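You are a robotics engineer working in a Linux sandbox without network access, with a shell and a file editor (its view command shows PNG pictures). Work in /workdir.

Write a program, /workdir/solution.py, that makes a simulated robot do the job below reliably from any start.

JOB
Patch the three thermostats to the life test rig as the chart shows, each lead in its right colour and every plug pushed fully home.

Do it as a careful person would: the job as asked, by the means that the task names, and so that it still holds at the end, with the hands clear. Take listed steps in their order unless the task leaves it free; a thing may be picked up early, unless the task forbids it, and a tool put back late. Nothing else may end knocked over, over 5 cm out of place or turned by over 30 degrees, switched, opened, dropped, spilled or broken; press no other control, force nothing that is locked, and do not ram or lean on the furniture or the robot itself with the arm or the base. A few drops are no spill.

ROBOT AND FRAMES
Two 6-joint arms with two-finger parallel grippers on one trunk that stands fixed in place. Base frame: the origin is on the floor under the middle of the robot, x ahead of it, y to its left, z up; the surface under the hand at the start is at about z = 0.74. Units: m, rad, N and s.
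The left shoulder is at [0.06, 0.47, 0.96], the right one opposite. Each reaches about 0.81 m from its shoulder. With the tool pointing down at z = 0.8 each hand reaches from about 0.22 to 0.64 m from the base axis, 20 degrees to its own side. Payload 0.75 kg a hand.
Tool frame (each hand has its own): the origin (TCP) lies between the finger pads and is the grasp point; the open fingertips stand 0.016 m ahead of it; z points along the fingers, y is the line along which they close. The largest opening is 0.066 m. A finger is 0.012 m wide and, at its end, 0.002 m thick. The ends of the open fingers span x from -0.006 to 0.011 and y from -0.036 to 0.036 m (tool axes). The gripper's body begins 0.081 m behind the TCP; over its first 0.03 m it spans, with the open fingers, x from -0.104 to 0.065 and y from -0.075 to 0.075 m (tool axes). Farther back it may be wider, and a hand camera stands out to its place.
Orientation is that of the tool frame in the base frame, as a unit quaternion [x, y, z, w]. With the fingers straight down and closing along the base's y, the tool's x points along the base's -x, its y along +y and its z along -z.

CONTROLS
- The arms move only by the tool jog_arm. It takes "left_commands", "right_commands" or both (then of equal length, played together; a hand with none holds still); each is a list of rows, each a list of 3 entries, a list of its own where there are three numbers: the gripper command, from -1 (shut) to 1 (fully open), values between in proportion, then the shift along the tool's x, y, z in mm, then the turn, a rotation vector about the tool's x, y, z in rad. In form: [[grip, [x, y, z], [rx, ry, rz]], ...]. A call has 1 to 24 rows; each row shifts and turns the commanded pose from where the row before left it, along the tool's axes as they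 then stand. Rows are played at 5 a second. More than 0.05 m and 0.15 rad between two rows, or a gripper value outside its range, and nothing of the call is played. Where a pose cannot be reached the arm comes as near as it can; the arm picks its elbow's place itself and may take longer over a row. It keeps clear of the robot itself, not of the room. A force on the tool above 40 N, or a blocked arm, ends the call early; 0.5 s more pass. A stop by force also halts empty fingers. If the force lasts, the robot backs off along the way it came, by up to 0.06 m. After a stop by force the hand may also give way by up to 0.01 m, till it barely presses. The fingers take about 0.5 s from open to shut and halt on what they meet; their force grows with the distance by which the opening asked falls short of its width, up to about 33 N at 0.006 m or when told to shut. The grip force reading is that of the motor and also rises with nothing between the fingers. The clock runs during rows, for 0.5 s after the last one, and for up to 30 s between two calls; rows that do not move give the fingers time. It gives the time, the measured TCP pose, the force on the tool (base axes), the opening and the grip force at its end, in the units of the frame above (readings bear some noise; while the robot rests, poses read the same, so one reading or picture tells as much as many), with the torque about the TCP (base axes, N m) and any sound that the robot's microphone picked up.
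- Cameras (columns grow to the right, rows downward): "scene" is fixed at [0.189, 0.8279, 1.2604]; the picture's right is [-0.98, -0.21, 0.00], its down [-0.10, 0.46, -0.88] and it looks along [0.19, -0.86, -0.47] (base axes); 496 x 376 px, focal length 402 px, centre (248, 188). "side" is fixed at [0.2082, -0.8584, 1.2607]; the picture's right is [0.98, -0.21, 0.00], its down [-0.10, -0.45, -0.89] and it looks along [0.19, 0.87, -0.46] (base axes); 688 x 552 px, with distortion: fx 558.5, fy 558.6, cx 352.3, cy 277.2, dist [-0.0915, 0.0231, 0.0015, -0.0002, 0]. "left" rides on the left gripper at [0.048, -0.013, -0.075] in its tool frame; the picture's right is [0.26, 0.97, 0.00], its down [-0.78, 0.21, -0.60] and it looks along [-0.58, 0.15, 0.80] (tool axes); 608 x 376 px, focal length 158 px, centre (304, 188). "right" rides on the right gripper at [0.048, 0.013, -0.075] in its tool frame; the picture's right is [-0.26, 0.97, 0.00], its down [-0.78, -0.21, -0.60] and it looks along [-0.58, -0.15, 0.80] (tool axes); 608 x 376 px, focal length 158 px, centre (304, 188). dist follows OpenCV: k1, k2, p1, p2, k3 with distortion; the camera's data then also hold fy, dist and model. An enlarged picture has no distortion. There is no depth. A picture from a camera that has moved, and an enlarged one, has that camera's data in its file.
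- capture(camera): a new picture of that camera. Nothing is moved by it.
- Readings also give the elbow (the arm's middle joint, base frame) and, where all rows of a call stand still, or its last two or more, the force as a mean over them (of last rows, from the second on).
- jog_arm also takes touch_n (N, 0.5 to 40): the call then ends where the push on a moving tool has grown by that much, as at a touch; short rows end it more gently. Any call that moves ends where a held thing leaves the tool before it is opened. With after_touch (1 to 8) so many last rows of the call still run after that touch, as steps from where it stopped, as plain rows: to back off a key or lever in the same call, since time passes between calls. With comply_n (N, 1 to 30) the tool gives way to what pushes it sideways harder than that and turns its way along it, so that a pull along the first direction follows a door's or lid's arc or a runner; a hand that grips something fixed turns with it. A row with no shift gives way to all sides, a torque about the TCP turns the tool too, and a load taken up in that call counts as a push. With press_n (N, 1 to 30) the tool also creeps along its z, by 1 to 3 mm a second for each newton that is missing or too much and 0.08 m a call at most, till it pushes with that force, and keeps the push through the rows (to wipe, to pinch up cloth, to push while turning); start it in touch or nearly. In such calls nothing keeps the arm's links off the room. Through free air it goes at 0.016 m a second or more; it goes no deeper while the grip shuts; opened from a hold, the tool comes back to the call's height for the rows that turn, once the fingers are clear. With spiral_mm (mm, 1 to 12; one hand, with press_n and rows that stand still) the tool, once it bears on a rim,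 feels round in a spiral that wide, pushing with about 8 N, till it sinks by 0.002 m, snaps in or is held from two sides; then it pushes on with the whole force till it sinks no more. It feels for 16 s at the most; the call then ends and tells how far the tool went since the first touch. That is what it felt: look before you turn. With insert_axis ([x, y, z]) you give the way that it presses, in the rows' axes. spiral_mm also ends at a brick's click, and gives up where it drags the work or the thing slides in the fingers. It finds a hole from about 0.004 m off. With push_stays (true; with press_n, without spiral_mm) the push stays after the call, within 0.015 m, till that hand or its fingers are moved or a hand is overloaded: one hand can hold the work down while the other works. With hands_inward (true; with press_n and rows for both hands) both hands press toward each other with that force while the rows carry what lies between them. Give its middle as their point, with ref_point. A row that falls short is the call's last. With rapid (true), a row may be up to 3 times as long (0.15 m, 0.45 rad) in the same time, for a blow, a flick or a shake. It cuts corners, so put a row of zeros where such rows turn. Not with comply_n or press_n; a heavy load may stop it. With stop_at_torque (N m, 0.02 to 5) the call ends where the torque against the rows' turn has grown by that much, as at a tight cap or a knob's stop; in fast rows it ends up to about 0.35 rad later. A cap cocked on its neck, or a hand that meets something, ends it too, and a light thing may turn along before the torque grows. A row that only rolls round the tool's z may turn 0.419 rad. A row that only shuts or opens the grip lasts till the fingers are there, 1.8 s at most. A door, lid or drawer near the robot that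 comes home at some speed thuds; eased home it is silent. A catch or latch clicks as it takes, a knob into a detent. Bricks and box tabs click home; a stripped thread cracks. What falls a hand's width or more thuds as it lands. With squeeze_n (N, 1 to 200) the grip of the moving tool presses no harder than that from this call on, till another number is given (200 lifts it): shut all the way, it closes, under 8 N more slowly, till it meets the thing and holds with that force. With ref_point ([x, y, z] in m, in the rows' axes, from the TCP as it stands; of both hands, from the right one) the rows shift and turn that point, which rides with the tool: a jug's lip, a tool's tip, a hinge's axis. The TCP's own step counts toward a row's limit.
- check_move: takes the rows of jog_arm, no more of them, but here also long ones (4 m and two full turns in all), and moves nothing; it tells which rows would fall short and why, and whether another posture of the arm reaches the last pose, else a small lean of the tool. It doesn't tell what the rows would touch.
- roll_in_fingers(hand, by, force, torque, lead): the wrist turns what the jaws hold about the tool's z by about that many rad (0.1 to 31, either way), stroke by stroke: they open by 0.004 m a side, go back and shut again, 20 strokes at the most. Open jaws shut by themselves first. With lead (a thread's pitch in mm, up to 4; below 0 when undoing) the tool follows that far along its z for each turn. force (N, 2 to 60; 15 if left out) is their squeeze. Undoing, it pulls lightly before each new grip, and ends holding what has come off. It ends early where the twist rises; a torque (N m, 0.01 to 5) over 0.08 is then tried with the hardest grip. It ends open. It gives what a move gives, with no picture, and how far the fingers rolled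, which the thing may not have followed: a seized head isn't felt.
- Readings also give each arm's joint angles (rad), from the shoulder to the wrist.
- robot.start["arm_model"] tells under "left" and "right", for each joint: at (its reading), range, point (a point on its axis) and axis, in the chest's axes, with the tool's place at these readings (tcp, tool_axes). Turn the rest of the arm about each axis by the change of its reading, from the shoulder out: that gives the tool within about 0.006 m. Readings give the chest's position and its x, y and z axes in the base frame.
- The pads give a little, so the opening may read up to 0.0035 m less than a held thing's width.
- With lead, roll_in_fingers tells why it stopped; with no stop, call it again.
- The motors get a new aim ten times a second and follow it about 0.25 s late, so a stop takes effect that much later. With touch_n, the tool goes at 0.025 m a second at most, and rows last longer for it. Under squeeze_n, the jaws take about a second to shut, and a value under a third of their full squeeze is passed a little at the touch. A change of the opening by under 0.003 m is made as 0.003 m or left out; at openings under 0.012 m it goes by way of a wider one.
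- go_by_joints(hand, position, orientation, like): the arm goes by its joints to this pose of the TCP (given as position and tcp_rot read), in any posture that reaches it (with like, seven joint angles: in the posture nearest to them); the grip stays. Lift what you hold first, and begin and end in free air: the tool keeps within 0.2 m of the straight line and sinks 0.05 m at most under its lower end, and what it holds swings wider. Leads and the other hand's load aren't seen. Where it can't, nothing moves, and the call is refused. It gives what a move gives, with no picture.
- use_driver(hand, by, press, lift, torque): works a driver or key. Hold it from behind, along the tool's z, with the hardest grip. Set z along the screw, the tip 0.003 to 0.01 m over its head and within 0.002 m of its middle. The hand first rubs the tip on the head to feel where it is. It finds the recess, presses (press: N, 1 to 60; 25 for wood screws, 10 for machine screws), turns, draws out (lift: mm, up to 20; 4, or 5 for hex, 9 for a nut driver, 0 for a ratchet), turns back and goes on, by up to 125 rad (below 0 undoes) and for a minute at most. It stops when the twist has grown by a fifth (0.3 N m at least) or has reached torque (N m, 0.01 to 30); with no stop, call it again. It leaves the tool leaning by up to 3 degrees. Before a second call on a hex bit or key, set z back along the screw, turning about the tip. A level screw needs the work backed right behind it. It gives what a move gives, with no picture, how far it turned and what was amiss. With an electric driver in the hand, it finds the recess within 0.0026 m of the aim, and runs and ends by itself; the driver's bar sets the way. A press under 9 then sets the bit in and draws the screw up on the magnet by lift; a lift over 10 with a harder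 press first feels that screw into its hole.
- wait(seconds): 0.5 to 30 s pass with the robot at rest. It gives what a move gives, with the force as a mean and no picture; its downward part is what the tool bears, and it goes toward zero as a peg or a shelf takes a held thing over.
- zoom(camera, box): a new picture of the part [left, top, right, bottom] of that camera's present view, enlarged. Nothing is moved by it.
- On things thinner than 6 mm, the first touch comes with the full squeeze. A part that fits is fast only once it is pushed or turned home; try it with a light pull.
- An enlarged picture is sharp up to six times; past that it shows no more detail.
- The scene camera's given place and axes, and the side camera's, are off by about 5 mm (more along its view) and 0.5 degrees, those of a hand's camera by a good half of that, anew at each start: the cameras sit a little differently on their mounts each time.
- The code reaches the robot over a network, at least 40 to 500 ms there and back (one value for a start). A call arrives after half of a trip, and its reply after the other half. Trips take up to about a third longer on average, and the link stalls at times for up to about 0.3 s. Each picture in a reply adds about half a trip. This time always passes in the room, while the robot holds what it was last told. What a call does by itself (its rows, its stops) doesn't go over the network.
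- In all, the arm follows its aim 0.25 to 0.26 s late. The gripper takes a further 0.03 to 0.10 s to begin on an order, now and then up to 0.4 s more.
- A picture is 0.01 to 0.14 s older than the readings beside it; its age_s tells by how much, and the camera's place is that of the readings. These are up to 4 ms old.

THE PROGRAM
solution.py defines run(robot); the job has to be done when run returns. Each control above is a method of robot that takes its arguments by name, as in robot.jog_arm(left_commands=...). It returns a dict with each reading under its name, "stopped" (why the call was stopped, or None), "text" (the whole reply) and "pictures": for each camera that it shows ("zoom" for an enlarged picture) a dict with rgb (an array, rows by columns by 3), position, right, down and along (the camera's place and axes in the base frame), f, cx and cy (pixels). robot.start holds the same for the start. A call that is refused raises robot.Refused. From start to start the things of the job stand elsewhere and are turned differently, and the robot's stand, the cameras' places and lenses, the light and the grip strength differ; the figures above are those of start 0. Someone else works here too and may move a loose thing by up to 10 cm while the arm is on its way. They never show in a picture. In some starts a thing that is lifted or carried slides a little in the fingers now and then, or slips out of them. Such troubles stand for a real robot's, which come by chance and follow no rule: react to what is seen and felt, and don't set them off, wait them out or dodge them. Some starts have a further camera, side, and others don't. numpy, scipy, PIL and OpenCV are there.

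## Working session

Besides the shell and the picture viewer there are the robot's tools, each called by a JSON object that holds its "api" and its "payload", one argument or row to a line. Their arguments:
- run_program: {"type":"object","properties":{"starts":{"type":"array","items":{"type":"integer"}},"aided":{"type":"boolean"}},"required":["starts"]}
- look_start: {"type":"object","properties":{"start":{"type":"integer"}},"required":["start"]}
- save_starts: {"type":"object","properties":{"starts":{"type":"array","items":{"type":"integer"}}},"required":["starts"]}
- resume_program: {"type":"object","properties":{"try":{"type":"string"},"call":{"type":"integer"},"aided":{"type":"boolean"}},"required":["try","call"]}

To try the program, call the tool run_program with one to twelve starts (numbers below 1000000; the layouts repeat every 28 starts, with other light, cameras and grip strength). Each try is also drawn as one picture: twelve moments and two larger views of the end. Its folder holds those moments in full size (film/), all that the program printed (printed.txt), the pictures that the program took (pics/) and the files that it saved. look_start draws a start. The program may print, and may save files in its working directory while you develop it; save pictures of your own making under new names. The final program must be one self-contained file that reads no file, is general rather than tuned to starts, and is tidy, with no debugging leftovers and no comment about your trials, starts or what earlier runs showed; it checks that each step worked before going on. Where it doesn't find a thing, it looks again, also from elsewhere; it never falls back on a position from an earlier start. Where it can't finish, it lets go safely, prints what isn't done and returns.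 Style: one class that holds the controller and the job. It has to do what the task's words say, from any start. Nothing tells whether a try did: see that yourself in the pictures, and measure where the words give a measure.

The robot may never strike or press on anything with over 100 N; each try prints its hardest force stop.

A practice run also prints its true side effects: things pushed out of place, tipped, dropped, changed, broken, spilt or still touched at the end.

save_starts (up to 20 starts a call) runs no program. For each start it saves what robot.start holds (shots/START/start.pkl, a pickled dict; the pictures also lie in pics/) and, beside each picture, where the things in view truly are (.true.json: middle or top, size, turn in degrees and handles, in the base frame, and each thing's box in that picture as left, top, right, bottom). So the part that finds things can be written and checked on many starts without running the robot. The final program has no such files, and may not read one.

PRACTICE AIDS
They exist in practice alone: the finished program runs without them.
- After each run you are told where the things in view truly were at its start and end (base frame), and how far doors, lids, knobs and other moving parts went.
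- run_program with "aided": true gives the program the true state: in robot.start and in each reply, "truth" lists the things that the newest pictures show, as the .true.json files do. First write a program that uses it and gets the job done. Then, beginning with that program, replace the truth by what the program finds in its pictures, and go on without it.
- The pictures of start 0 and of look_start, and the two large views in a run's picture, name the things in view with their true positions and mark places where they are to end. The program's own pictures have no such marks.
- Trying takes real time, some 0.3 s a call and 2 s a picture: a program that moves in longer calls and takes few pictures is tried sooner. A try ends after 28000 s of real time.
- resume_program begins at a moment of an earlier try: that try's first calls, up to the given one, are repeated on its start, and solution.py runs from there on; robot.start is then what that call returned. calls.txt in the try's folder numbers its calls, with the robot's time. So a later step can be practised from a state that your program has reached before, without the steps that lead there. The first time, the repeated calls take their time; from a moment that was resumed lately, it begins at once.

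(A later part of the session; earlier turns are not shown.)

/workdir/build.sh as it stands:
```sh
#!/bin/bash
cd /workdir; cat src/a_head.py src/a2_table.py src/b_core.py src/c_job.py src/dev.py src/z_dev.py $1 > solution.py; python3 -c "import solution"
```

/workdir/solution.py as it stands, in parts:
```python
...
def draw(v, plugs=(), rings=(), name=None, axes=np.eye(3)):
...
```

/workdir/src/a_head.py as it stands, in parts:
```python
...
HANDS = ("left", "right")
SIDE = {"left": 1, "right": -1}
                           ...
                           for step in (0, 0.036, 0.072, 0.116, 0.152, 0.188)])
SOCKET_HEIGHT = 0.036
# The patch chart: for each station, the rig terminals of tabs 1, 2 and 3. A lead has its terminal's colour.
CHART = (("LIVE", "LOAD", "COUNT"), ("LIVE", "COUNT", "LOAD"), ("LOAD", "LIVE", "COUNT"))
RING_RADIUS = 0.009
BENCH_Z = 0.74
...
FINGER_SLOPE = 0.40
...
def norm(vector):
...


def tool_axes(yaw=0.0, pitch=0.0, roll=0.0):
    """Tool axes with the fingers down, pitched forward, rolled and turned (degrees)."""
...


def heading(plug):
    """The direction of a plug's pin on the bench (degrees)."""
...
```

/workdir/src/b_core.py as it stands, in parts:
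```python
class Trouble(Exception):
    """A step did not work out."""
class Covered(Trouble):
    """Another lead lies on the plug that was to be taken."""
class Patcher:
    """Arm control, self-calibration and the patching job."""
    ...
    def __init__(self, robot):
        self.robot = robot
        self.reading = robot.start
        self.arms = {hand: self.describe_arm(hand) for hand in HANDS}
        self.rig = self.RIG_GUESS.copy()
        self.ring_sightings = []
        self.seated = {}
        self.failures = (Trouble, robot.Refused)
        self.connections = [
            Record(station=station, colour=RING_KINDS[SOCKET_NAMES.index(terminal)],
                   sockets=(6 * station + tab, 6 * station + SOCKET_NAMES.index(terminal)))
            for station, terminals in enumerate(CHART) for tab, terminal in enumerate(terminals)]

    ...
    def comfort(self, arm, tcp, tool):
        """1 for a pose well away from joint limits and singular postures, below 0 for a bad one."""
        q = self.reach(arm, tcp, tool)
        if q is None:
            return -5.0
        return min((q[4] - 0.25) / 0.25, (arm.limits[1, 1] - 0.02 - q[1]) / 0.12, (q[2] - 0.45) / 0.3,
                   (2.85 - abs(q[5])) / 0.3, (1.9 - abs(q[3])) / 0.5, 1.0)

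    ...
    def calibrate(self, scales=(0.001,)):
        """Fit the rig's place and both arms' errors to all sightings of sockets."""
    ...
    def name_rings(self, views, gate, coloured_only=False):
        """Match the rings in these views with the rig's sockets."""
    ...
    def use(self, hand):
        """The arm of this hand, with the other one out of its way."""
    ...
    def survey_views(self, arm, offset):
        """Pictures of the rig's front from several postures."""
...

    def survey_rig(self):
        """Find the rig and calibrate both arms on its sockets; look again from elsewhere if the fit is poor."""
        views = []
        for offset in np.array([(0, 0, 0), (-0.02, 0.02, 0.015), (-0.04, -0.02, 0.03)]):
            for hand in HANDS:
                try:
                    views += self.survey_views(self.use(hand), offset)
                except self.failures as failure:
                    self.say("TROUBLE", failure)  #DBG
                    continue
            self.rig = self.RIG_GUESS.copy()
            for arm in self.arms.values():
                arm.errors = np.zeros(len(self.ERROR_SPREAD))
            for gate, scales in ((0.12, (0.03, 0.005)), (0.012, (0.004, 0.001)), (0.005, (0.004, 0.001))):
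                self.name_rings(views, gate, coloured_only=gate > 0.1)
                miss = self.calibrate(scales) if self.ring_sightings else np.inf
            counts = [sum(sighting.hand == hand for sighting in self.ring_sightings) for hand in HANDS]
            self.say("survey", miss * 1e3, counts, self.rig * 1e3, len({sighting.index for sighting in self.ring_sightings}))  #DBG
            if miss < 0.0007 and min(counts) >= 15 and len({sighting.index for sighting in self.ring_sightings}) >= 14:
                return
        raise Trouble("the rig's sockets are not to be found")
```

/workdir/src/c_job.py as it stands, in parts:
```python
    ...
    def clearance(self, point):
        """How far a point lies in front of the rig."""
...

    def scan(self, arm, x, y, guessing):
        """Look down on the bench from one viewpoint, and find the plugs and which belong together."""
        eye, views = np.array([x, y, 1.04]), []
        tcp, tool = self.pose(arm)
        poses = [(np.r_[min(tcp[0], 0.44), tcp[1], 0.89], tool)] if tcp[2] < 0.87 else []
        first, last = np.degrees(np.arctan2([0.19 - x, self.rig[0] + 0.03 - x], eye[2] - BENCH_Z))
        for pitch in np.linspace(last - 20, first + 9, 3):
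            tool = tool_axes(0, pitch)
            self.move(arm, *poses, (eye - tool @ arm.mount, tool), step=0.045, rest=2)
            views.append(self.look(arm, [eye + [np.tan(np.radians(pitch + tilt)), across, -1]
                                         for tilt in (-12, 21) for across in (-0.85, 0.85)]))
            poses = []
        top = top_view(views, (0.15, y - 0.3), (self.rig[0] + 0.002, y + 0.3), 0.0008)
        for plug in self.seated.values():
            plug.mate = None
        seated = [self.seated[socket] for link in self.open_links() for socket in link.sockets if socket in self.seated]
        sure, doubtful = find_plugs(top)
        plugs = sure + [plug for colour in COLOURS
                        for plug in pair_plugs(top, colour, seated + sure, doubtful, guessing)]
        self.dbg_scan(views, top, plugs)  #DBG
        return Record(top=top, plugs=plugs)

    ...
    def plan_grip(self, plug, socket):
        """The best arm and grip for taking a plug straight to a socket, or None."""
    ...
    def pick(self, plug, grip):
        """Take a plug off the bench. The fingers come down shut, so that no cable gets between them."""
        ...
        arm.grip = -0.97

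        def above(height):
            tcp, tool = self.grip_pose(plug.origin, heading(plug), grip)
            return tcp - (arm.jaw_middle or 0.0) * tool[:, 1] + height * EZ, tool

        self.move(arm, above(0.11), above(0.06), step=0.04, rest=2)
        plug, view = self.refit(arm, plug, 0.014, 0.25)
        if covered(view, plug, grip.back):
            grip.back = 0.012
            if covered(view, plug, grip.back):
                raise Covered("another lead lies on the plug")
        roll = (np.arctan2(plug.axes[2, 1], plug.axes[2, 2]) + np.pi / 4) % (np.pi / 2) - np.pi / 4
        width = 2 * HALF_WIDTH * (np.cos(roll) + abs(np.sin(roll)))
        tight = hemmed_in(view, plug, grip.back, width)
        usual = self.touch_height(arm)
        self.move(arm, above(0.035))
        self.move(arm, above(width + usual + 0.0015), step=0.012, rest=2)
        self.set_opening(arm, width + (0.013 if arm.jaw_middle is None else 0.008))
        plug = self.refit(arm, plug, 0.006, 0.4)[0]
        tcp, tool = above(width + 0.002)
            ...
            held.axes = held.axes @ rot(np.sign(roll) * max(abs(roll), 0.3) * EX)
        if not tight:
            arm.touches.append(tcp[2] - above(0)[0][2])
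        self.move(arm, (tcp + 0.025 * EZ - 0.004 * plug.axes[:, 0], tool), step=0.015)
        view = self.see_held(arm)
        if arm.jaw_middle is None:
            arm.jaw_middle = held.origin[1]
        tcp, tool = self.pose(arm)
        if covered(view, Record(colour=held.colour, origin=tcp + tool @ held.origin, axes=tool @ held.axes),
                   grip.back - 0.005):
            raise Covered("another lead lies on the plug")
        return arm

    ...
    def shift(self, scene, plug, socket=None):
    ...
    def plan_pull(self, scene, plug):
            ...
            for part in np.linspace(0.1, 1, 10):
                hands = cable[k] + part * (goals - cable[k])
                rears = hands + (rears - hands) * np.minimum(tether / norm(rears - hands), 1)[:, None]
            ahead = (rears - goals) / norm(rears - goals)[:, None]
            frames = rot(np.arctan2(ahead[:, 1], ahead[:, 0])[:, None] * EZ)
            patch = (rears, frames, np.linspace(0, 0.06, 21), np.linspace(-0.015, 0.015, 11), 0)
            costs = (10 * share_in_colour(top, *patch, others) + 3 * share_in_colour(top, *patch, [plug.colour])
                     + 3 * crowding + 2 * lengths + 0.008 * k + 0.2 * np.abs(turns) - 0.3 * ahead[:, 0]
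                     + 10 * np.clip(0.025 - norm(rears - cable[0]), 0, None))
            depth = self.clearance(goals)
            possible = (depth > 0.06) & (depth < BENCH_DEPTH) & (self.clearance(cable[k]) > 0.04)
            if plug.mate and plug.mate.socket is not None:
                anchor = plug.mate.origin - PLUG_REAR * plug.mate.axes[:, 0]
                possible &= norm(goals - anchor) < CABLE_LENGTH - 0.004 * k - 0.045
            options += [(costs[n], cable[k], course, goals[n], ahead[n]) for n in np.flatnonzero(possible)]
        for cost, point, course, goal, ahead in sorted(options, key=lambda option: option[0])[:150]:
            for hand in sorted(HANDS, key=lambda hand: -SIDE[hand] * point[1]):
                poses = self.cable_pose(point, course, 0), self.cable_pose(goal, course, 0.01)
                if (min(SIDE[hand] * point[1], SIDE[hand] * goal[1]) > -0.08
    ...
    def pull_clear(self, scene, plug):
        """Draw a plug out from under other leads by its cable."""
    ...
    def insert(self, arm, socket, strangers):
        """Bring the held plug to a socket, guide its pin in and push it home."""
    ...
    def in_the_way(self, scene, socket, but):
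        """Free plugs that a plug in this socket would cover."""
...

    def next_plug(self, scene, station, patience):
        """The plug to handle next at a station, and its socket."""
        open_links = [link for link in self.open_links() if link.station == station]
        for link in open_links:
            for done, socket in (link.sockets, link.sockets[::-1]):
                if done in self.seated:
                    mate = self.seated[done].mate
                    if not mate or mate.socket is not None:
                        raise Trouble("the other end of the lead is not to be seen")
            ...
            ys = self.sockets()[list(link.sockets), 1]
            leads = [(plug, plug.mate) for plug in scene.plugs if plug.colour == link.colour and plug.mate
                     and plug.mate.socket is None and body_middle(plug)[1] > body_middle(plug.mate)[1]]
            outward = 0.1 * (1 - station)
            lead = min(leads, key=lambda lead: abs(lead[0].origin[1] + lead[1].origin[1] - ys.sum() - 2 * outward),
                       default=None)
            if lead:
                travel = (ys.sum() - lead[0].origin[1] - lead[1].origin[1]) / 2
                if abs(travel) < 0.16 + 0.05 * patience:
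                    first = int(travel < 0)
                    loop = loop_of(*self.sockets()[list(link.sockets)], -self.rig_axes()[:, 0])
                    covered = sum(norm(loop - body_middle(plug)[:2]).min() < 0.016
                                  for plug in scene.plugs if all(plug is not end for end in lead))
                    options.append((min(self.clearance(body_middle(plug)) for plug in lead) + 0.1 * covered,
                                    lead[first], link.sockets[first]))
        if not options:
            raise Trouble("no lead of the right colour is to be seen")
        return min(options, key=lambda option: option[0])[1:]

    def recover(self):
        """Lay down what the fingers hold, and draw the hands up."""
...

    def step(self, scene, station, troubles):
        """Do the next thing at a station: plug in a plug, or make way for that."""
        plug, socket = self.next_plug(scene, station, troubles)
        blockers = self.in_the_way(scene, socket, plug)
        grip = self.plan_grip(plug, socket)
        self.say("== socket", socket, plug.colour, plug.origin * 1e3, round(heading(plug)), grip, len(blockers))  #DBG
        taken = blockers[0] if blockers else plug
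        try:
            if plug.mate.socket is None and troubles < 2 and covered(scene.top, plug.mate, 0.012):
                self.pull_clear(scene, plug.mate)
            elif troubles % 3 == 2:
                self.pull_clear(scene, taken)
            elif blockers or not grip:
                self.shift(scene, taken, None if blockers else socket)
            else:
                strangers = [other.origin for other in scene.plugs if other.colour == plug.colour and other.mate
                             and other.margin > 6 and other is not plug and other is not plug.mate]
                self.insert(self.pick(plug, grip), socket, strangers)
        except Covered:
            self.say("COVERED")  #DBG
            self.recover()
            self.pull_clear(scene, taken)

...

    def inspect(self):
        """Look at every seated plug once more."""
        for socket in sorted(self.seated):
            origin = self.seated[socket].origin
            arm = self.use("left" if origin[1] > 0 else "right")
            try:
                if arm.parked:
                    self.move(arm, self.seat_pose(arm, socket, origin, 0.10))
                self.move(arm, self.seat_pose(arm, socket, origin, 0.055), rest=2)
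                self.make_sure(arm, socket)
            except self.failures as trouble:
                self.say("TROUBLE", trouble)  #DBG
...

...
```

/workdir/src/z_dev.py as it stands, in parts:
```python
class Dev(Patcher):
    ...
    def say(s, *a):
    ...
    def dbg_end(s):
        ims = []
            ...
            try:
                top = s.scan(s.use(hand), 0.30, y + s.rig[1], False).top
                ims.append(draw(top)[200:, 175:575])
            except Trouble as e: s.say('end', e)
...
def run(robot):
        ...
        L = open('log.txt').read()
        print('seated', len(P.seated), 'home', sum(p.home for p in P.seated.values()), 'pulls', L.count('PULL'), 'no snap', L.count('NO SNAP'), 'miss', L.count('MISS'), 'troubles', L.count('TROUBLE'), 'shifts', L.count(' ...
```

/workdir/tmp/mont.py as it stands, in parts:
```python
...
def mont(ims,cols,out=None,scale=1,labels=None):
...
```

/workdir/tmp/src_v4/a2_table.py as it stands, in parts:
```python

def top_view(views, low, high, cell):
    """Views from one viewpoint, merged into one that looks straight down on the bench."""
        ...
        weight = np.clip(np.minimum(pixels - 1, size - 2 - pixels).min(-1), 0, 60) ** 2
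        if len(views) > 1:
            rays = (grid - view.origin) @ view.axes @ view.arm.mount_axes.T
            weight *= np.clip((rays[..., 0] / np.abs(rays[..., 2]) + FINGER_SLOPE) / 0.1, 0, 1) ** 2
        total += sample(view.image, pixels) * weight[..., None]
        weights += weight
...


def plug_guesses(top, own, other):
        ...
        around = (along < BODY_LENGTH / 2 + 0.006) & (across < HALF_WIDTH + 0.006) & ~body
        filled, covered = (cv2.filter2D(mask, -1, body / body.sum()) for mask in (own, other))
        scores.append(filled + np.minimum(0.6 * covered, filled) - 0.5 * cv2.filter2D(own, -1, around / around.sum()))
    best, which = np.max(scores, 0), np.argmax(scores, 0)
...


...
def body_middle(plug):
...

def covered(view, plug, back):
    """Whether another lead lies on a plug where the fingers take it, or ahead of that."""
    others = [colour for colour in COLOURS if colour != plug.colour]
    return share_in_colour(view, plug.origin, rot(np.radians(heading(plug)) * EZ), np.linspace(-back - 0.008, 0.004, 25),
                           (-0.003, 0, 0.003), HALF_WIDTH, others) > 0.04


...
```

```bash
cd /workdir && python3 - <<'EOF'
def rep(s,a,b):
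    assert s.count(a)==1,(s.count(a),a); return s.replace(a,b)
p='src/b_core.py'; s=open(p).read()
s=rep(s,'''        """1 for a pose well away from joint limits and singular postures, below 0 for a bad one."""''','''        """1 for a pose well away from joint limits, singular postures and the trunk, below 0 for a bad one."""''')
s=rep(s,"(2.85 - abs(q[5])) / 0.3, (1.9 - abs(q[3])) / 0.5, 1.0)","(2.85 - abs(q[5])) / 0.3, (1.9 - abs(q[3])) / 0.5, (tcp[0] - 0.2 * tool[0, 2] - 0.225) / 0.03, 1.0)")
old=s[s.index("    def survey_rig(self)"):]
new='''    def fit_rig(self, views, middle):
        """Fit the rig and the arms to these views, from a guess of the rig's middle. Tells whether they agree."""
        self.rig = self.RIG_GUESS + [0, middle, 0, 0]
        for arm in self.arms.values():
            arm.errors = np.zeros(len(self.ERROR_SPREAD))
        for gate, scales in ((0.12, (0.03, 0.005)), (0.012, (0.004, 0.001)), (0.005, (0.004, 0.001))):
            self.name_rings(views, gate, coloured_only=gate > 0.1)
            if not self.ring_sightings:
                return False
            miss = self.calibrate(scales)
        counts = [sum(sighting.hand == hand for sighting in self.ring_sightings) for hand in HANDS]
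        self.say("survey", miss * 1e3, counts, self.rig * 1e3, len({sighting.index for sighting in self.ring_sightings}))  #DBG
        # The stations look alike, so a fit counts only if it takes in all three.
        return miss < 0.0007 and min(counts) >= 15 and len({sighting.index for sighting in self.ring_sightings}) >= 14

    def survey_rig(self):
        """Find the rig and calibrate both arms on its sockets; look again from elsewhere if the fit is poor."""
        views = []
        for offset in np.array([(0, 0, 0), (-0.02, 0.04, 0.015), (-0.04, -0.04, 0.03)]):
            for hand in HANDS:
                try:
                    views += self.survey_views(self.use(hand), offset)
                except self.failures as failure:
                    self.say("TROUBLE", failure)  #DBG
                    continue
            if any(self.fit_rig(views, middle) for middle in (0, -0.17, 0.17)):
                return
        raise Trouble("the rig's sockets are not to be found")
'''
s=s.replace(old,new)
s=rep(s,"        self.seated = {}\n","        self.seated = {}\n        self.troubles = 0\n")
open(p,'w').write(s)

p='src/a2_table.py'; s=open(p).read()
s=rep(s,"def top_view(views, low, high, cell):","def top_view(views, low, high, cell, in_sight):")
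s=rep(s,"""        if len(views) > 1:
            rays = (grid - view.origin) @ view.axes @ view.arm.mount_axes.T
            weight *= np.clip((rays[..., 0] / np.abs(rays[..., 2]) + FINGER_SLOPE) / 0.1, 0, 1) ** 2
""","""        rays = (grid - view.origin) @ view.axes @ view.arm.mount_axes.T
        weight *= np.clip((rays[..., 0] / np.abs(rays[..., 2]) + FINGER_SLOPE) / 0.1, 0, 1) ** 2 * in_sight(origin, grid)
""")
s=rep(s,'''def covered(view, plug, back):
    """Whether another lead lies on a plug where the fingers take it, or ahead of that."""''','''def covered(view, plug, back, ahead=0.004):
    """Whether another lead lies on a plug where the fingers take it, or ahead of that."""''')
s=rep(s,"np.linspace(-back - 0.008, 0.004, 25)","np.linspace(-back - 0.008, ahead, 25)")
s=rep(s,"""        filled, covered = (cv2.filter2D(mask, -1, body / body.sum()) for mask in (own, other))
        scores.append(filled + np.minimum(0.6 * covered, filled)""","""        filled, hidden = (cv2.filter2D(mask, -1, body / body.sum()) for mask in (own, other))
        scores.append(filled + np.minimum(0.6 * hidden, filled)""")
open(p,'w').write(s)

p='src/a_head.py'; s=open(p).read()
s=rep(s,"SOCKET_HEIGHT = 0.036\n","SOCKET_HEIGHT = 0.036\nRIG_HALF_LENGTH = 0.366\n")
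open(p,'w').write(s)

p='src/c_job.py'; s=open(p).read()
s=rep(s,'''    def scan(self, arm, x, y, guessing):
        """Look down on the bench from one viewpoint, and find the plugs and which belong together."""
        eye, views = np.array([x, y, 1.04]), []
''','''    def cramped(self, plug):
        """Whether a plug lies too close to the rig for the fingers."""
        return self.clearance(body_middle(plug)) < 0.015 + 0.02 * abs(plug.axes[1, 0])

    def in_sight(self, eye, points):
        """Which points on the bench are not hidden by the rig."""
        depth = self.clearance(points)
        passing = eye[1] + (points[..., 1] - eye[1]) * self.clearance(eye) / np.maximum(self.clearance(eye) - depth, 0.01)
        beside = np.minimum(np.abs(passing - self.rig[1]), np.abs(points[..., 1] - self.rig[1])) > RIG_HALF_LENGTH
        return (depth > -0.002) | beside

    def scan(self, arm, y):
        """Look down on the bench from one viewpoint, and find the plugs and which belong together."""
        eye, views = np.array([0.30, y, 1.04]), []
        far = self.rig[0] + (0.09 if abs(y - self.rig[1]) > 0.12 else 0.002)
''')
s=rep(s,"np.arctan2([0.19 - x, self.rig[0] + 0.03 - x], eye[2] - BENCH_Z)","np.arctan2([0.19, far + 0.028] - eye[0], eye[2] - BENCH_Z)")
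s=rep(s,"(self.rig[0] + 0.002, y + 0.3), 0.0008)","(far, y + 0.3), 0.0008, self.in_sight)")
s=rep(s,"seated + sure, doubtful, guessing)]","seated + sure, doubtful, self.troubles > 1)]")
s=rep(s,"""        if covered(view, plug, grip.back):
            grip.back = 0.012
            if covered(view, plug, grip.back):
                raise Covered("another lead lies on the plug")
""","""        if covered(view, plug, grip.back):
            grip.back = 0.012
            if covered(view, plug, grip.back, 0.004 if self.troubles < 4 else -0.006):
                raise Covered("another lead lies on the plug")
""")
s=rep(s,"""        if covered(view, Record(colour=held.colour, origin=tcp + tool @ held.origin, axes=tool @ held.axes),
                   grip.back - 0.005):
""","""        lifted = Record(colour=held.colour, origin=tcp + tool @ held.origin, axes=tool @ held.axes)
        if self.troubles < 4 and covered(view, lifted, grip.back - 0.005, -0.003):
""")
s=rep(s,"""                     + 10 * np.clip(0.025 - norm(rears - cable[0]), 0, None))
""","""                     + 10 * np.clip(0.025 - norm(rears - cable[0]), 0, None)
                     + 100 * np.clip(0.045 - self.clearance(rears + 0.023 * ahead), 0, None))
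""")
old=s[s.index("    def step(self"):s.index("    def inspect(self")]
new='''    def step(self, scene, station):
        """Do the next thing at a station: plug in a plug, or make way for that."""
        plug, socket = self.next_plug(scene, station)
        blockers = self.in_the_way(scene, socket, plug)
        grip = self.plan_grip(plug, socket)
        self.say("== socket", socket, plug.colour, plug.origin * 1e3, round(heading(plug)), grip, len(blockers))  #DBG
        taken, mate = blockers[0] if blockers else plug, plug.mate
        try:
            if mate.socket is None and self.troubles < 2 and (self.cramped(mate) or covered(scene.top, mate, 0.012)):
                self.pull_clear(scene, mate)
            elif self.troubles % 3 == 2 or self.cramped(taken):
                self.pull_clear(scene, taken)
            elif blockers or not grip:
                self.shift(scene, taken, None if blockers else socket)
            else:
                strangers = [other.origin for other in scene.plugs if other.colour == plug.colour and other.mate
                             and other.margin > 6 and other is not plug and other is not mate]
                self.insert(self.pick(plug, grip), socket, strangers)
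        except Covered:
            self.say("COVERED")  #DBG
            self.recover()
            self.pull_clear(scene, taken)

    def patch_station(self, station):
        """Work at a station till its plugs are in. Each trouble in a row changes the viewpoint and the approach."""
        sockets = range(6 * station, 6 * station + 6)
        middle = self.sockets()[sockets, 1].mean() + 0.03 * (1 - station)
        self.troubles = 0
        for _ in range(36):
            done = sum(socket in self.seated for socket in sockets)
            if done == len(sockets) or self.troubles > 9:
                break
            y = middle + (0, 0.06, -0.06)[self.troubles % 3]
            hands = [hand for hand in HANDS if SIDE[hand] * y > -0.03]
            try:
                self.step(self.scan(self.use(min(hands, key=lambda hand: self.arms[hand].parked)), y), station)
                if sum(socket in self.seated for socket in sockets) > done:
                    self.troubles = 0
                elif self.troubles % 3 == 2:
                    self.troubles += 1
            except self.failures as trouble:
                self.say("TROUBLE", trouble)  #DBG
                self.troubles += 1
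                self.recover()

'''
s=s.replace(old,new)
s=rep(s,"def next_plug(self, scene, station, patience):","def next_plug(self, scene, station):")
s=rep(s,"0.16 + 0.05 * patience","0.16 + 0.05 * self.troubles")
s=rep(s,"""                    covered = sum(norm(loop - body_middle(plug)[:2]).min() < 0.016
                                  for plug""","""                    buried = sum(norm(loop - body_middle(plug)[:2]).min() < 0.016
                                 for plug""")
s=rep(s,"+ 0.1 * covered,","+ 0.1 * buried,")
open(p,'w').write(s)
p='src/z_dev.py'; s=open(p).read()
s=rep(s,"s.scan(s.use(hand), 0.30, y + s.rig[1], False).top","s.scan(s.use(hand), y + s.rig[1]).top")
s=rep(s,"draw(top)[200:, 175:575]","draw(top)[200:int((s.rig[0] - .15) / .0008), 175:575]")
s=rep(s,"'pulls', L.count","'snapped', sum(p.snapped for p in P.seated.values()), 'pulls', L.count")
open(p,'w').write(s)
EOF
./build.sh; python3 -m pyflakes solution.py 2>&1 | head; python3 - <<'EOF'
import sys,pickle; sys.path.insert(0,'/workdir')
from solution import *
import solution, __main__
n,d=pickle.load(open('/workdir/runs/028_start19/cp_survey.pkl','rb')); P=Patcher.__new__(Patcher); P.__dict__.update(d)
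for rx in (.515,.565):
  for y in (-.3,-.43,-.49,-.55):
    far=rx+.09; eye=np.array([.3,y,1.04]); first,last=np.degrees(np.arctan2([0.19, far + 0.028] - eye[0], eye[2] - BENCH_Z)); arm=P.arms['right']
    print(rx,y,[(round(p),round(float(P.comfort(arm,eye-tool_axes(0,p)@arm.mount,tool_axes(0,p))),1)) for p in np.linspace(last-20,first+9,3)])
EOF
```

```text
python3.13: No module named pyflakes
0.515 -0.3 [(28, 1.0), (8, 1.0), (-11, 1.0)]
0.515 -0.43 [(28, 1.0), (8, 1.0), (-11, 1.0)]
0.515 -0.49 [(28, 1.0), (8, 1.0), (-11, 1.0)]
0.515 -0.55 [(28, 1.0), (8, 1.0), (-11, 1.0)]
0.565 -0.3 [(32, 1.0), (10, 1.0), (-11, 1.0)]
0.565 -0.43 [(32, 1.0), (10, 1.0), (-11, 1.0)]
0.565 -0.49 [(32, 1.0), (10, 1.0), (-11, 1.0)]
0.565 -0.55 [(32, 1.0), (10, 1.0), (-11, 1.0)]
```

{"api": "run_program", "payload": {
  "starts": [18,20,22,23,24,25,27,26]
}}

```text
start 18: the program ran to its end; ended at 1112 s after 916 calls; force stops 0; side effects: none; picture: runs/032_start18/film.png
truly, at the start (base frame, m): red test lead middle [0.456, 0.246, 0.743]; red test plug middle [0.55, 0.281, 0.746], turned -80.0 degrees; red test plug middle [0.556, 0.244, 0.746], turned -81.0 degrees; blue test lead middle [0.388, 0.146, 0.743]; blue test plug middle [0.484, 0.116, 0.746], turned -119.0 degrees; blue test plug middle [0.465, 0.082, 0.746], turned -119.0 degrees; yellow test lead middle [0.379, 0.024, 0.743]; yellow test plug middle [0.479, 0.028, 0.746], turned -99.0 degrees; yellow test plug middle [0.473, -0.009, 0.746], turned -99.0 degrees; red test lead middle [0.303, -0.097, 0.743]; red test plug middle [0.393, -0.14, 0.746], turned -126.0 degrees; red test plug middle [0.371, -0.171, 0.746], turned -126.0 degrees; blue test lead middle [0.3, -0.252, 0.743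]; blue test plug middle [0.397, -0.225, 0.746], turned -85.0 degrees; blue test plug middle [0.4, -0.263, 0.746], turned -85.0 degrees; yellow test lead middle [0.386, -0.112, 0.747]
truly, at the end (base frame, m): red test lead middle [0.41, 0.136, 0.761]; red test plug middle [0.504, 0.194, 0.776], turned -90.0 degrees; red test plug middle [0.504, 0.078, 0.776], turned -90.0 degrees; blue test lead middle [0.41, 0.101, 0.759]; blue test plug middle [0.504, 0.158, 0.776], turned -90.0 degrees; blue test plug middle [0.504, 0.042, 0.776], turned -90.0 degrees; yellow test lead middle [0.419, 0.063, 0.766]; yellow test plug middle [0.504, 0.006, 0.776], turned -89.0 degrees; yellow test plug middle [0.504, 0.122, 0.776], turned -90.0 degrees; red test lead middle [0.41, -0.115, 0.762]; red test plug middle [0.504, -0.056, 0.776], turned -90.0 degrees; red test plug middle [0.504, -0.172, 0.776], turned -90.0 degrees; blue test lead middle [0.408, -0.168, 0.759]; blue test plug middle [0.504, -0.128, 0.776], turned -90.0 degrees; blue test plug middle [0.504, -0.208, 0.776], turned -90.0 degrees; yellow test lead middle [0.415, -0.171, 0.761]
seated 18 home 18 snapped 18 pulls 4 no snap 0 miss 10 troubles 0 shifts 1 real 1633 s

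start 20: the program ran to its end; ended at 1234 s after 934 calls; force stops 3, the hardest at 40 N; side effects: none; picture: runs/032_start20/film.png
truly, at the start (base frame, m): red test lead middle [0.394, 0.262, 0.743]; red test plug middle [0.485, 0.303, 0.746], turned -77.0 degrees; red test plug middle [0.494, 0.266, 0.746], turned -77.0 degrees; blue test lead middle [0.437, 0.186, 0.743]; blue test plug middle [0.532, 0.219, 0.746], turned -82.0 degrees; blue test plug middle [0.537, 0.182, 0.746], turned -82.0 degrees; yellow test lead middle [0.321, 0.142, 0.743]; yellow test plug middle [0.421, 0.138, 0.746], turned -103.0 degrees; yellow test plug middle [0.412, 0.101, 0.746], turned -103.0 degrees; red test lead middle [0.384, -0.067, 0.743]; red test plug middle [0.48, -0.038, 0.746], turned -84.0 degrees; red test plug middle [0.484, -0.076, 0.746], turned -84.0 degrees; blue test lead middle [0.35, -0.148, 0.743]; blue test plug middle [0.449, -0.131, 0.746], turned -91.0 degrees; blue test plug middle [0.448, -0.169, 0.746], turned -91.0 degrees; yellow test lead middle [0.403, 0.079, 0.743]
truly, at the end (base frame, m): red test lead middle [0.46, 0.235, 0.761]; red test plug middle [0.554, 0.294, 0.776], turned -90.0 degrees; red test plug middle [0.554, 0.178, 0.776], turned -90.0 degrees; blue test lead middle [0.461, 0.199, 0.759]; blue test plug middle [0.554, 0.258, 0.776], turned -90.0 degrees; blue test plug middle [0.554, 0.142, 0.776], turned -90.0 degrees; yellow test lead middle [0.461, 0.168, 0.762]; yellow test plug middle [0.554, 0.222, 0.776], turned -90.0 degrees; yellow test plug middle [0.554, 0.106, 0.776], turned -90.0 degrees; red test lead middle [0.461, -0.014, 0.759]; red test plug middle [0.554, 0.044,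 0.776], turned -91.0 degrees; red test plug middle [0.554, -0.072, 0.776], turned -90.0 degrees; blue test lead middle [0.458, -0.067, 0.76]; blue test plug middle [0.554, -0.028, 0.776], turned -90.0 degrees; blue test plug middle [0.554, -0.108, 0.776], turned -90.0 degrees; yellow test lead middle [0.471, -0.08, 0.765]
seated 18 home 18 snapped 18 pulls 1 no snap 0 miss 9 troubles 3 shifts 3 real 1660 s

start 22: the program ran to its end; ended at 1166 s after 997 calls; force stops 3, the hardest at 40 N; side effects: none; picture: runs/032_start22/film.png
truly, at the start (base frame, m): red test lead middle [0.312, 0.312, 0.743]; red test plug middle [0.413, 0.317, 0.746], turned -98.0 degrees; red test plug middle [0.407, 0.28, 0.746], turned -98.0 degrees; blue test lead middle [0.283, 0.236, 0.743]; blue test plug middle [0.384, 0.236, 0.746], turned -101.0 degrees; blue test plug middle [0.376, 0.199, 0.746], turned -101.0 degrees; yellow test lead middle [0.346, 0.161, 0.743]; yellow test plug middle [0.445, 0.143, 0.746], turned -112.0 degrees; yellow test plug middle [0.431, 0.107, 0.746], turned -112.0 degrees; red test lead middle [0.379, -0.029, 0.743]; red test plug middle [0.48, -0.034, 0.746], turned -103.0 degrees; red test plug middle [0.471, -0.071, 0.746], turned -103.0 degrees; blue test lead middle [0.359, -0.169, 0.743]; blue test plug middle [0.447, -0.119, 0.746], turned -71.0 degrees; blue test plug middle [0.458, -0.155, 0.746], turned -71.0 degrees; yellow test lead middle [0.353, 0.048, 0.743]
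truly, at the end (base frame, m): red test lead middle [0.41, 0.235, 0.761]; red test plug middle [0.504, 0.294, 0.776], turned -90.0 degrees; red test plug middle [0.504, 0.178, 0.776], turned -90.0 degrees; blue test lead middle [0.41, 0.201, 0.76]; blue test plug middle [0.504, 0.258, 0.776], turned -90.0 degrees; blue test plug middle [0.504, 0.142, 0.776], turned -90.0 degrees; yellow test lead middle [0.411, 0.164, 0.759]; yellow test plug middle [0.504, 0.222, 0.776], turned -90.0 degrees; yellow test plug middle [0.504, 0.106, 0.776], turned -90.0 degrees; red test lead middle [0.413, -0.023, 0.76]; red test plug middle [0.504, 0.044, 0.776], turned -89.0 degrees; red test plug middle [0.504, -0.072, 0.776], turned -90.0 degrees; blue test lead middle [0.407, -0.068, 0.763]; blue test plug middle [0.504, -0.028, 0.776], turned -90.0 degrees; blue test plug middle [0.504, -0.108, 0.776], turned -91.0 degrees; yellow test lead middle [0.416, -0.056, 0.762]
seated 18 home 18 snapped 18 pulls 5 no snap 0 miss 2 troubles 4 shifts 0 real 1767 s

start 23: the program ran to its end; ended at 960 s after 818 calls; force stops 3, the hardest at 40 N; side effects: none; picture: runs/032_start23/film.png
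truly, at the start (base frame, m): red test lead middle [0.382, 0.288, 0.743]; red test plug middle [0.482, 0.274, 0.746], turned -109.0 degrees; red test plug middle [0.469, 0.238, 0.746], turned -109.0 degrees; blue test lead middle [0.427, 0.149, 0.743]; blue test plug middle [0.525, 0.174, 0.746], turned -87.0 degrees; blue test plug middle [0.527, 0.136, 0.746], turned -87.0 degrees; yellow test lead middle [0.397, 0.068, 0.743]; yellow test plug middle [0.497, 0.082, 0.746], turned -93.0 degrees; yellow test plug middle [0.495, 0.044, 0.746], turned -93.0 degrees; red test lead middle [0.372, -0.075, 0.743]; red test plug middle [0.472, -0.079, 0.746], turned -103.0 degrees; red test plug middle [0.464, -0.116, 0.746], turned -103.0 degrees; blue test lead middle [0.431, -0.204, 0.743]; blue test plug middle [0.522, -0.16, 0.746], turned -76.0 degrees; blue test plug middle [0.532, -0.197, 0.746], turned -76.0 degrees; yellow test lead middle [0.394, 0.011, 0.743]
truly, at the end (base frame, m): red test lead middle [0.46, 0.186, 0.761]; red test plug middle [0.554, 0.244, 0.776], turned -90.0 degrees; red test plug middle [0.554, 0.128, 0.776], turned -90.0 degrees; blue test lead middle [0.46, 0.152, 0.759]; blue test plug middle [0.554, 0.208, 0.776], turned -90.0 degrees; blue test plug middle [0.554, 0.092, 0.776], turned -90.0 degrees; yellow test lead middle [0.46, 0.114, 0.762]; yellow test plug middle [0.553, 0.172, 0.776], turned -90.0 degrees; yellow test plug middle [0.554, 0.056, 0.776], turned -90.0 degrees; red test lead middle [0.461, -0.064, 0.76]; red test plug middle [0.554, -0.006, 0.776], turned -90.0 degrees; red test plug middle [0.554, -0.122, 0.776], turned -90.0 degrees; blue test lead middle [0.458, -0.117, 0.76]; blue test plug middle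 [0.554, -0.078, 0.776], turned -90.0 degrees; blue test plug middle [0.554, -0.158, 0.776], turned -90.0 degrees; yellow test lead middle [0.463, -0.118, 0.767]
seated 18 home 18 snapped 18 pulls 1 no snap 0 miss 2 troubles 1 shifts 1 real 1452 s

start 24: the program ran to its end; ended at 1352 s after 939 calls; force stops 2, the hardest at 46 N; side effects: none; picture: runs/032_start24/film.png
truly, at the start (base frame, m): red test lead middle [0.345, 0.286, 0.743]; red test plug middle [0.445, 0.289, 0.746], turned -99.0 degrees; red test plug middle [0.44, 0.252, 0.746], turned -99.0 degrees; blue test lead middle [0.287, 0.215, 0.743]; blue test plug middle [0.388, 0.208, 0.746], turned -105.0 degrees; blue test plug middle [0.378, 0.171, 0.746], turned -105.0 degrees; yellow test lead middle [0.384, 0.154, 0.743]; yellow test plug middle [0.484, 0.165, 0.746], turned -119.0 degrees; yellow test plug middle [0.466, 0.132, 0.746], turned -119.0 degrees; red test lead middle [0.382, -0.039, 0.744]; red test plug middle [0.478, -0.035, 0.746], turned -98.0 degrees; red test plug middle [0.481, -0.069, 0.746], turned -99.0 degrees; blue test lead middle [0.374, -0.136, 0.743]; blue test plug middle [0.474, -0.121, 0.746], turned -92.0 degrees; blue test plug middle [0.472, -0.159, 0.746], turned -92.0 degrees; yellow test lead middle [0.372, 0.011, 0.744]
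truly, at the end (base frame, m): red test lead middle [0.411, 0.236, 0.76]; red test plug middle [0.504, 0.294, 0.776], turned -90.0 degrees; red test plug middle [0.504, 0.178, 0.776], turned -90.0 degrees; blue test lead middle [0.41, 0.2, 0.761]; blue test plug middle [0.504, 0.258, 0.776], turned -90.0 degrees; blue test plug middle [0.504, 0.142, 0.776], turned -90.0 degrees; yellow test lead middle [0.417, 0.147, 0.759]; yellow test plug middle [0.504, 0.222, 0.776], turned -90.0 degrees; yellow test plug middle [0.504, 0.106, 0.776], turned -90.0 degrees; red test lead middle [0.429, -0.024, 0.766]; red test plug middle [0.504, 0.044, 0.776], turned 90.0 degrees; red test plug middle [0.504, -0.072, 0.776], turned 90.0 degrees; blue test lead middle [0.407, -0.07, 0.761]; blue test plug middle [0.503, -0.028, 0.776], turned -90.0 degrees; blue test plug middle [0.504, -0.108, 0.776], turned -91.0 degrees; yellow test lead middle [0.414, -0.066, 0.761]
seated 18 home 18 snapped 17 pulls 2 no snap 1 miss 4 troubles 0 shifts 2 real 1792 s

start 25: the program ran to its end; ended at 1458 s after 1073 calls; force stops 0; side effects: none; picture: runs/032_start25/film.png
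truly, at the start (base frame, m): red test lead middle [0.324, 0.235, 0.743]; red test plug middle [0.422, 0.258, 0.746], turned -88.0 degrees; red test plug middle [0.423, 0.22, 0.746], turned -88.0 degrees; blue test lead middle [0.248, 0.107, 0.743]; blue test plug middle [0.316, 0.182, 0.746], turned -53.0 degrees; blue test plug middle [0.337, 0.151, 0.746], turned -54.0 degrees; yellow test lead middle [0.272, 0.04, 0.743]; yellow test plug middle [0.355, 0.095, 0.746], turned -64.0 degrees; yellow test plug middle [0.368, 0.066, 0.746], turned -69.0 degrees; red test lead middle [0.332, -0.126, 0.744]; red test plug middle [0.428, -0.092, 0.746], turned -79.0 degrees; red test plug middle [0.43, -0.13, 0.746], turned -80.0 degrees; blue test lead middle [0.246, -0.159, 0.745]; blue test plug middle [0.347, -0.138, 0.747], turned -84.0 degrees; blue test plug middle [0.342, -0.182, 0.746], turned -93.0 degrees; yellow test lead middle [0.282, -0.025, 0.743]
truly, at the end (base frame, m): red test lead middle [0.363, 0.196, 0.759]; red test plug middle [0.454, 0.244, 0.776], turned -90.0 degrees; red test plug middle [0.454, 0.128, 0.776], turned -90.0 degrees; blue test lead middle [0.399, 0.167, 0.786]; blue test plug middle [0.454, 0.208, 0.776], turned -90.0 degrees; blue test plug middle [0.454, 0.092, 0.776], turned -90.0 degrees; yellow test lead middle [0.361, 0.114, 0.76]; yellow test plug middle [0.454, 0.172, 0.776], turned -90.0 degrees; yellow test plug middle [0.454, 0.056, 0.776], turned -90.0 degrees; red test lead middle [0.364, -0.075, 0.76]; red test plug middle [0.454, -0.006, 0.776], turned -90.0 degrees; red test plug middle [0.454, -0.122, 0.776], turned -90.0 degrees; blue test lead middle [0.359, -0.128, 0.76]; blue test plug middle [0.454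, -0.078, 0.776], turned -90.0 degrees; blue test plug middle [0.454, -0.158, 0.776], turned -90.0 degrees; yellow test lead middle [0.371, -0.108, 0.76]
seated 18 home 18 snapped 18 pulls 4 no snap 0 miss 3 troubles 6 shifts 2 real 2131 s

start 27: the program ran to its end; ended at 1508 s after 921 calls; force stops 5, the hardest at 40 N; side effects: none; picture: runs/032_start27/film.png
truly, at the start (base frame, m): red test lead middle [0.3, 0.293, 0.743]; red test plug middle [0.4, 0.303, 0.746], turned -95.0 degrees; red test plug middle [0.396, 0.265, 0.746], turned -95.0 degrees; blue test lead middle [0.385, 0.25, 0.743]; blue test plug middle [0.487, 0.248, 0.746], turned -122.0 degrees; blue test plug middle [0.467, 0.216, 0.746], turned -122.0 degrees; yellow test lead middle [0.373, 0.101, 0.743]; yellow test plug middle [0.453, 0.151, 0.746], turned -57.0 degrees; yellow test plug middle [0.473, 0.119, 0.746], turned -57.0 degrees; red test lead middle [0.388, -0.047, 0.743]; red test plug middle [0.488, -0.043, 0.746], turned -98.0 degrees; red test plug middle [0.483, -0.08, 0.746], turned -98.0 degrees; blue test lead middle [0.313, -0.132, 0.743]; blue test plug middle [0.414, -0.125, 0.746], turned -97.0 degrees; blue test plug middle [0.409, -0.163, 0.746], turned -97.0 degrees; yellow test lead middle [0.296, 0.054, 0.743]
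truly, at the end (base frame, m): red test lead middle [0.413, 0.222, 0.761]; red test plug middle [0.504, 0.294, 0.776], turned -90.0 degrees; red test plug middle [0.504, 0.178, 0.776], turned -90.0 degrees; blue test lead middle [0.415, 0.196, 0.761]; blue test plug middle [0.504, 0.258, 0.776], turned -90.0 degrees; blue test plug middle [0.504, 0.142, 0.776], turned -90.0 degrees; yellow test lead middle [0.447, 0.138, 0.77]; yellow test plug middle [0.504, 0.106, 0.776], turned -89.0 degrees; yellow test plug middle [0.504, 0.222, 0.776], turned -90.0 degrees; red test lead middle [0.411, -0.014, 0.759]; red test plug middle [0.504, 0.044, 0.776], turned -90.0 degrees; red test plug middle [0.504, -0.072, 0.776], turned -90.0 degrees; blue test lead middle [0.408, -0.068, 0.759]; blue test plug middle [0.504, -0.028, 0.776], turned -90.0 degrees; blue test plug middle [0.504, -0.108, 0.776], turned -90.0 degrees; yellow test lead middle [0.414, -0.068, 0.763]
seated 18 home 18 snapped 18 pulls 3 no snap 0 miss 12 troubles 0 shifts 1 real 1890 s

start 26: the program ran to its end; ended at 1335 s after 984 calls; force stops 7, the hardest at 42 N; side effects: none; picture: runs/032_start26/film.png
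truly, at the start (base frame, m): red test lead middle [0.343, 0.266, 0.743]; red test plug middle [0.441, 0.288, 0.746], turned -88.0 degrees; red test plug middle [0.442, 0.25, 0.746], turned -88.0 degrees; blue test lead middle [0.439, 0.174, 0.746]; blue test plug middle [0.516, 0.23, 0.746], turned -54.0 degrees; blue test plug middle [0.538, 0.199, 0.746], turned -54.0 degrees; yellow test lead middle [0.354, 0.158, 0.743]; yellow test plug middle [0.453, 0.145, 0.746], turned -109.0 degrees; yellow test plug middle [0.441, 0.109, 0.746], turned -109.0 degrees; red test lead middle [0.374, -0.04, 0.744]; red test plug middle [0.473, -0.039, 0.746], turned -99.0 degrees; red test plug middle [0.469, -0.076, 0.746], turned -101.0 degrees; blue test lead middle [0.4, -0.153, 0.743]; blue test plug middle [0.494, -0.116, 0.746], turned -79.0 degrees; blue test plug middle [0.501, -0.154, 0.746], turned -79.0 degrees; yellow test lead middle [0.348, 0.008, 0.744]
truly, at the end (base frame, m): red test lead middle [0.461, 0.232, 0.759]; red test plug middle [0.554, 0.294, 0.776], turned -90.0 degrees; red test plug middle [0.554, 0.178, 0.776], turned -90.0 degrees; blue test lead middle [0.461, 0.205, 0.777]; blue test plug middle [0.554, 0.258, 0.776], turned -88.0 degrees; blue test plug middle [0.554, 0.142, 0.776], turned -111.0 degrees; yellow test lead middle [0.46, 0.164, 0.761]; yellow test plug middle [0.554, 0.222, 0.776], turned -90.0 degrees; yellow test plug middle [0.554, 0.106, 0.776], turned -89.0 degrees; red test lead middle [0.461, -0.014, 0.759]; red test plug middle [0.554, 0.044, 0.776], turned -90.0 degrees; red test plug middle [0.554, -0.072, 0.776], turned -90.0 degrees; blue test lead middle [0.458, -0.068, 0.759]; blue test plug middle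 [0.554, -0.028, 0.776], turned -89.0 degrees; blue test plug middle [0.554, -0.108, 0.776], turned -90.0 degrees; yellow test lead middle [0.464, -0.069, 0.763]
seated 18 home 18 snapped 18 pulls 2 no snap 0 miss 10 troubles 5 shifts 3 real 1907 s
```

```bash
cd /workdir && cp solution.py tmp/sol_032.py && cat > tmp/rep.sh <<'EOF'
#!/bin/bash
cd /workdir; python3 tmp/ev.py $1 | sed 's/ far[0-9]*//g' | sed -E 's/\| [0-9]+:s[0-9]+[rby]( m)*( tight)?( m)* \|/|/g; s/\| [0-9]+:s[0-9]+[rby]( m)*( tight)?( m)* \|/|/g'; python3 tmp/gap.py $1; python3 tmp/sn2.py $1 | tail -1; python3 tmp/mont.py tmp/m.png 2 0.7 runs/$1_start*/end.jpg
EOF
chmod +x tmp/rep.sh; tmp/rep.sh 032
```

```text
## 032_start18 | 43:s3r PULL | 105:s4b shift | 420:s13r PULL | 589:s6r COV PULL | 683:s8b COV PULL | 814:s6r m
## 032_start20 | 357:s16b PULL | 412:s12b T448(no lead of the right colour is to be seen) | 525:s6r shift | 590:s9r T600(a finger stands on something beside the plug) | 687:s10b T723(no lead of the right colour is to be seen) | 729:s11y shift | 754:s11y shift | 828:s7y m m m
## 032_start22 | 118:s4b COV PULL | 375:s16b tight T386(a finger stands on something beside the plug) | 392:s16b tight T403(a finger stands on something beside the plug) | 409:s16b PULL | 427:s13r COV PULL T442(stopped in row 8 (right hand): the force on ) | 747:s8b COV PULL | 768:s8b PULL | 824:s10b T895(the plug has come out of its socket) | 901:s17y tight
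## 032_start23 | 267:s16b shift | 401:s12b T439(no lead of the right colour is to be seen) | 664:s6r COV PULL | 723:s6r m
## 032_start24 | 196:s1b COV PULL | 449:s13r NOSNAP | 575:s11y shift | 599:s11y shift | 742:s9r PULL | 846:s10b
## 032_start25 | 190:s4b COV PULL | 369:s16b shift | 518:s15r shift | 582:s14y T617(the other end of the lead is not to be seen) T623(the other end of the lead is not to be seen) | 629:s17y PULL | 798:s9r tight T810(a finger stands on something beside the plug) | 816:s9r tight T828(a finger stands on something beside the plug) | 834:s9r PULL | 853:s9r T855(the plug is not where it was) | 861:s9r T863(the plug is not where it was) | 869:s9r PULL | 969:s10b tight
## 032_start26 | 43:s3r shift | 189:s5y m m T231(no lead of the right colour is to be seen) T237(no lead of the right colour is to be seen) | 243:s4b PULL T257(stopped in row 7 (left hand): the force on t) T259(stopped in row 5 (left hand): the force on t) | 265:s4b COV PULL | 361:s17y shift | 616:s6r shift | 730:s6r T741(a finger stands on something beside the plug) | 858:s7y m m
## 032_start27 | 198:s2y COV PULL | 219:s2y COV PULL | 569:s8b shift | 761:s11y COV PULL | 827:s7y m
032_start18 snap -0.6..0.1..0.6 | nosnap  | inspect -0.1..0.2..1.3 861:1.3
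032_start20 snap -0.5..0.2..0.7 | nosnap  | inspect -0.2..0.5..0.9 
032_start22 snap -0.5..0.3..0.8 | nosnap  | inspect -0.6..0.4..1.0 
032_start23 snap -0.4..0.0..0.6 | nosnap  | inspect -0.4..0.2..1.0 
032_start24 snap -0.5..0.3..0.6 | nosnap 503:0.1 515:0.3 530:0.1 | inspect -0.3..0.2..1.2 906:1.2
032_start25 snap -0.0..0.5..1.2 | nosnap  | inspect 0.3..0.7..1.3 1028:1.1 1034:1.3 1050:1.1
032_start26 snap -0.1..0.7..1.1 | nosnap 925:1.4 937:1.3 | inspect -0.4..0.7..1.3 900:1.2 904:1.2 906:1.2 910:1.3
032_start27 snap -0.1..0.4..0.7 | nosnap  | inspect -0.0..0.3..0.7 
150 pre-snap depth [11.23 13.28 14.93 15.4  16.49] force (array([10., 14., 18., 22., 26.]), array([10, 95, 26,  9,  1]))
```

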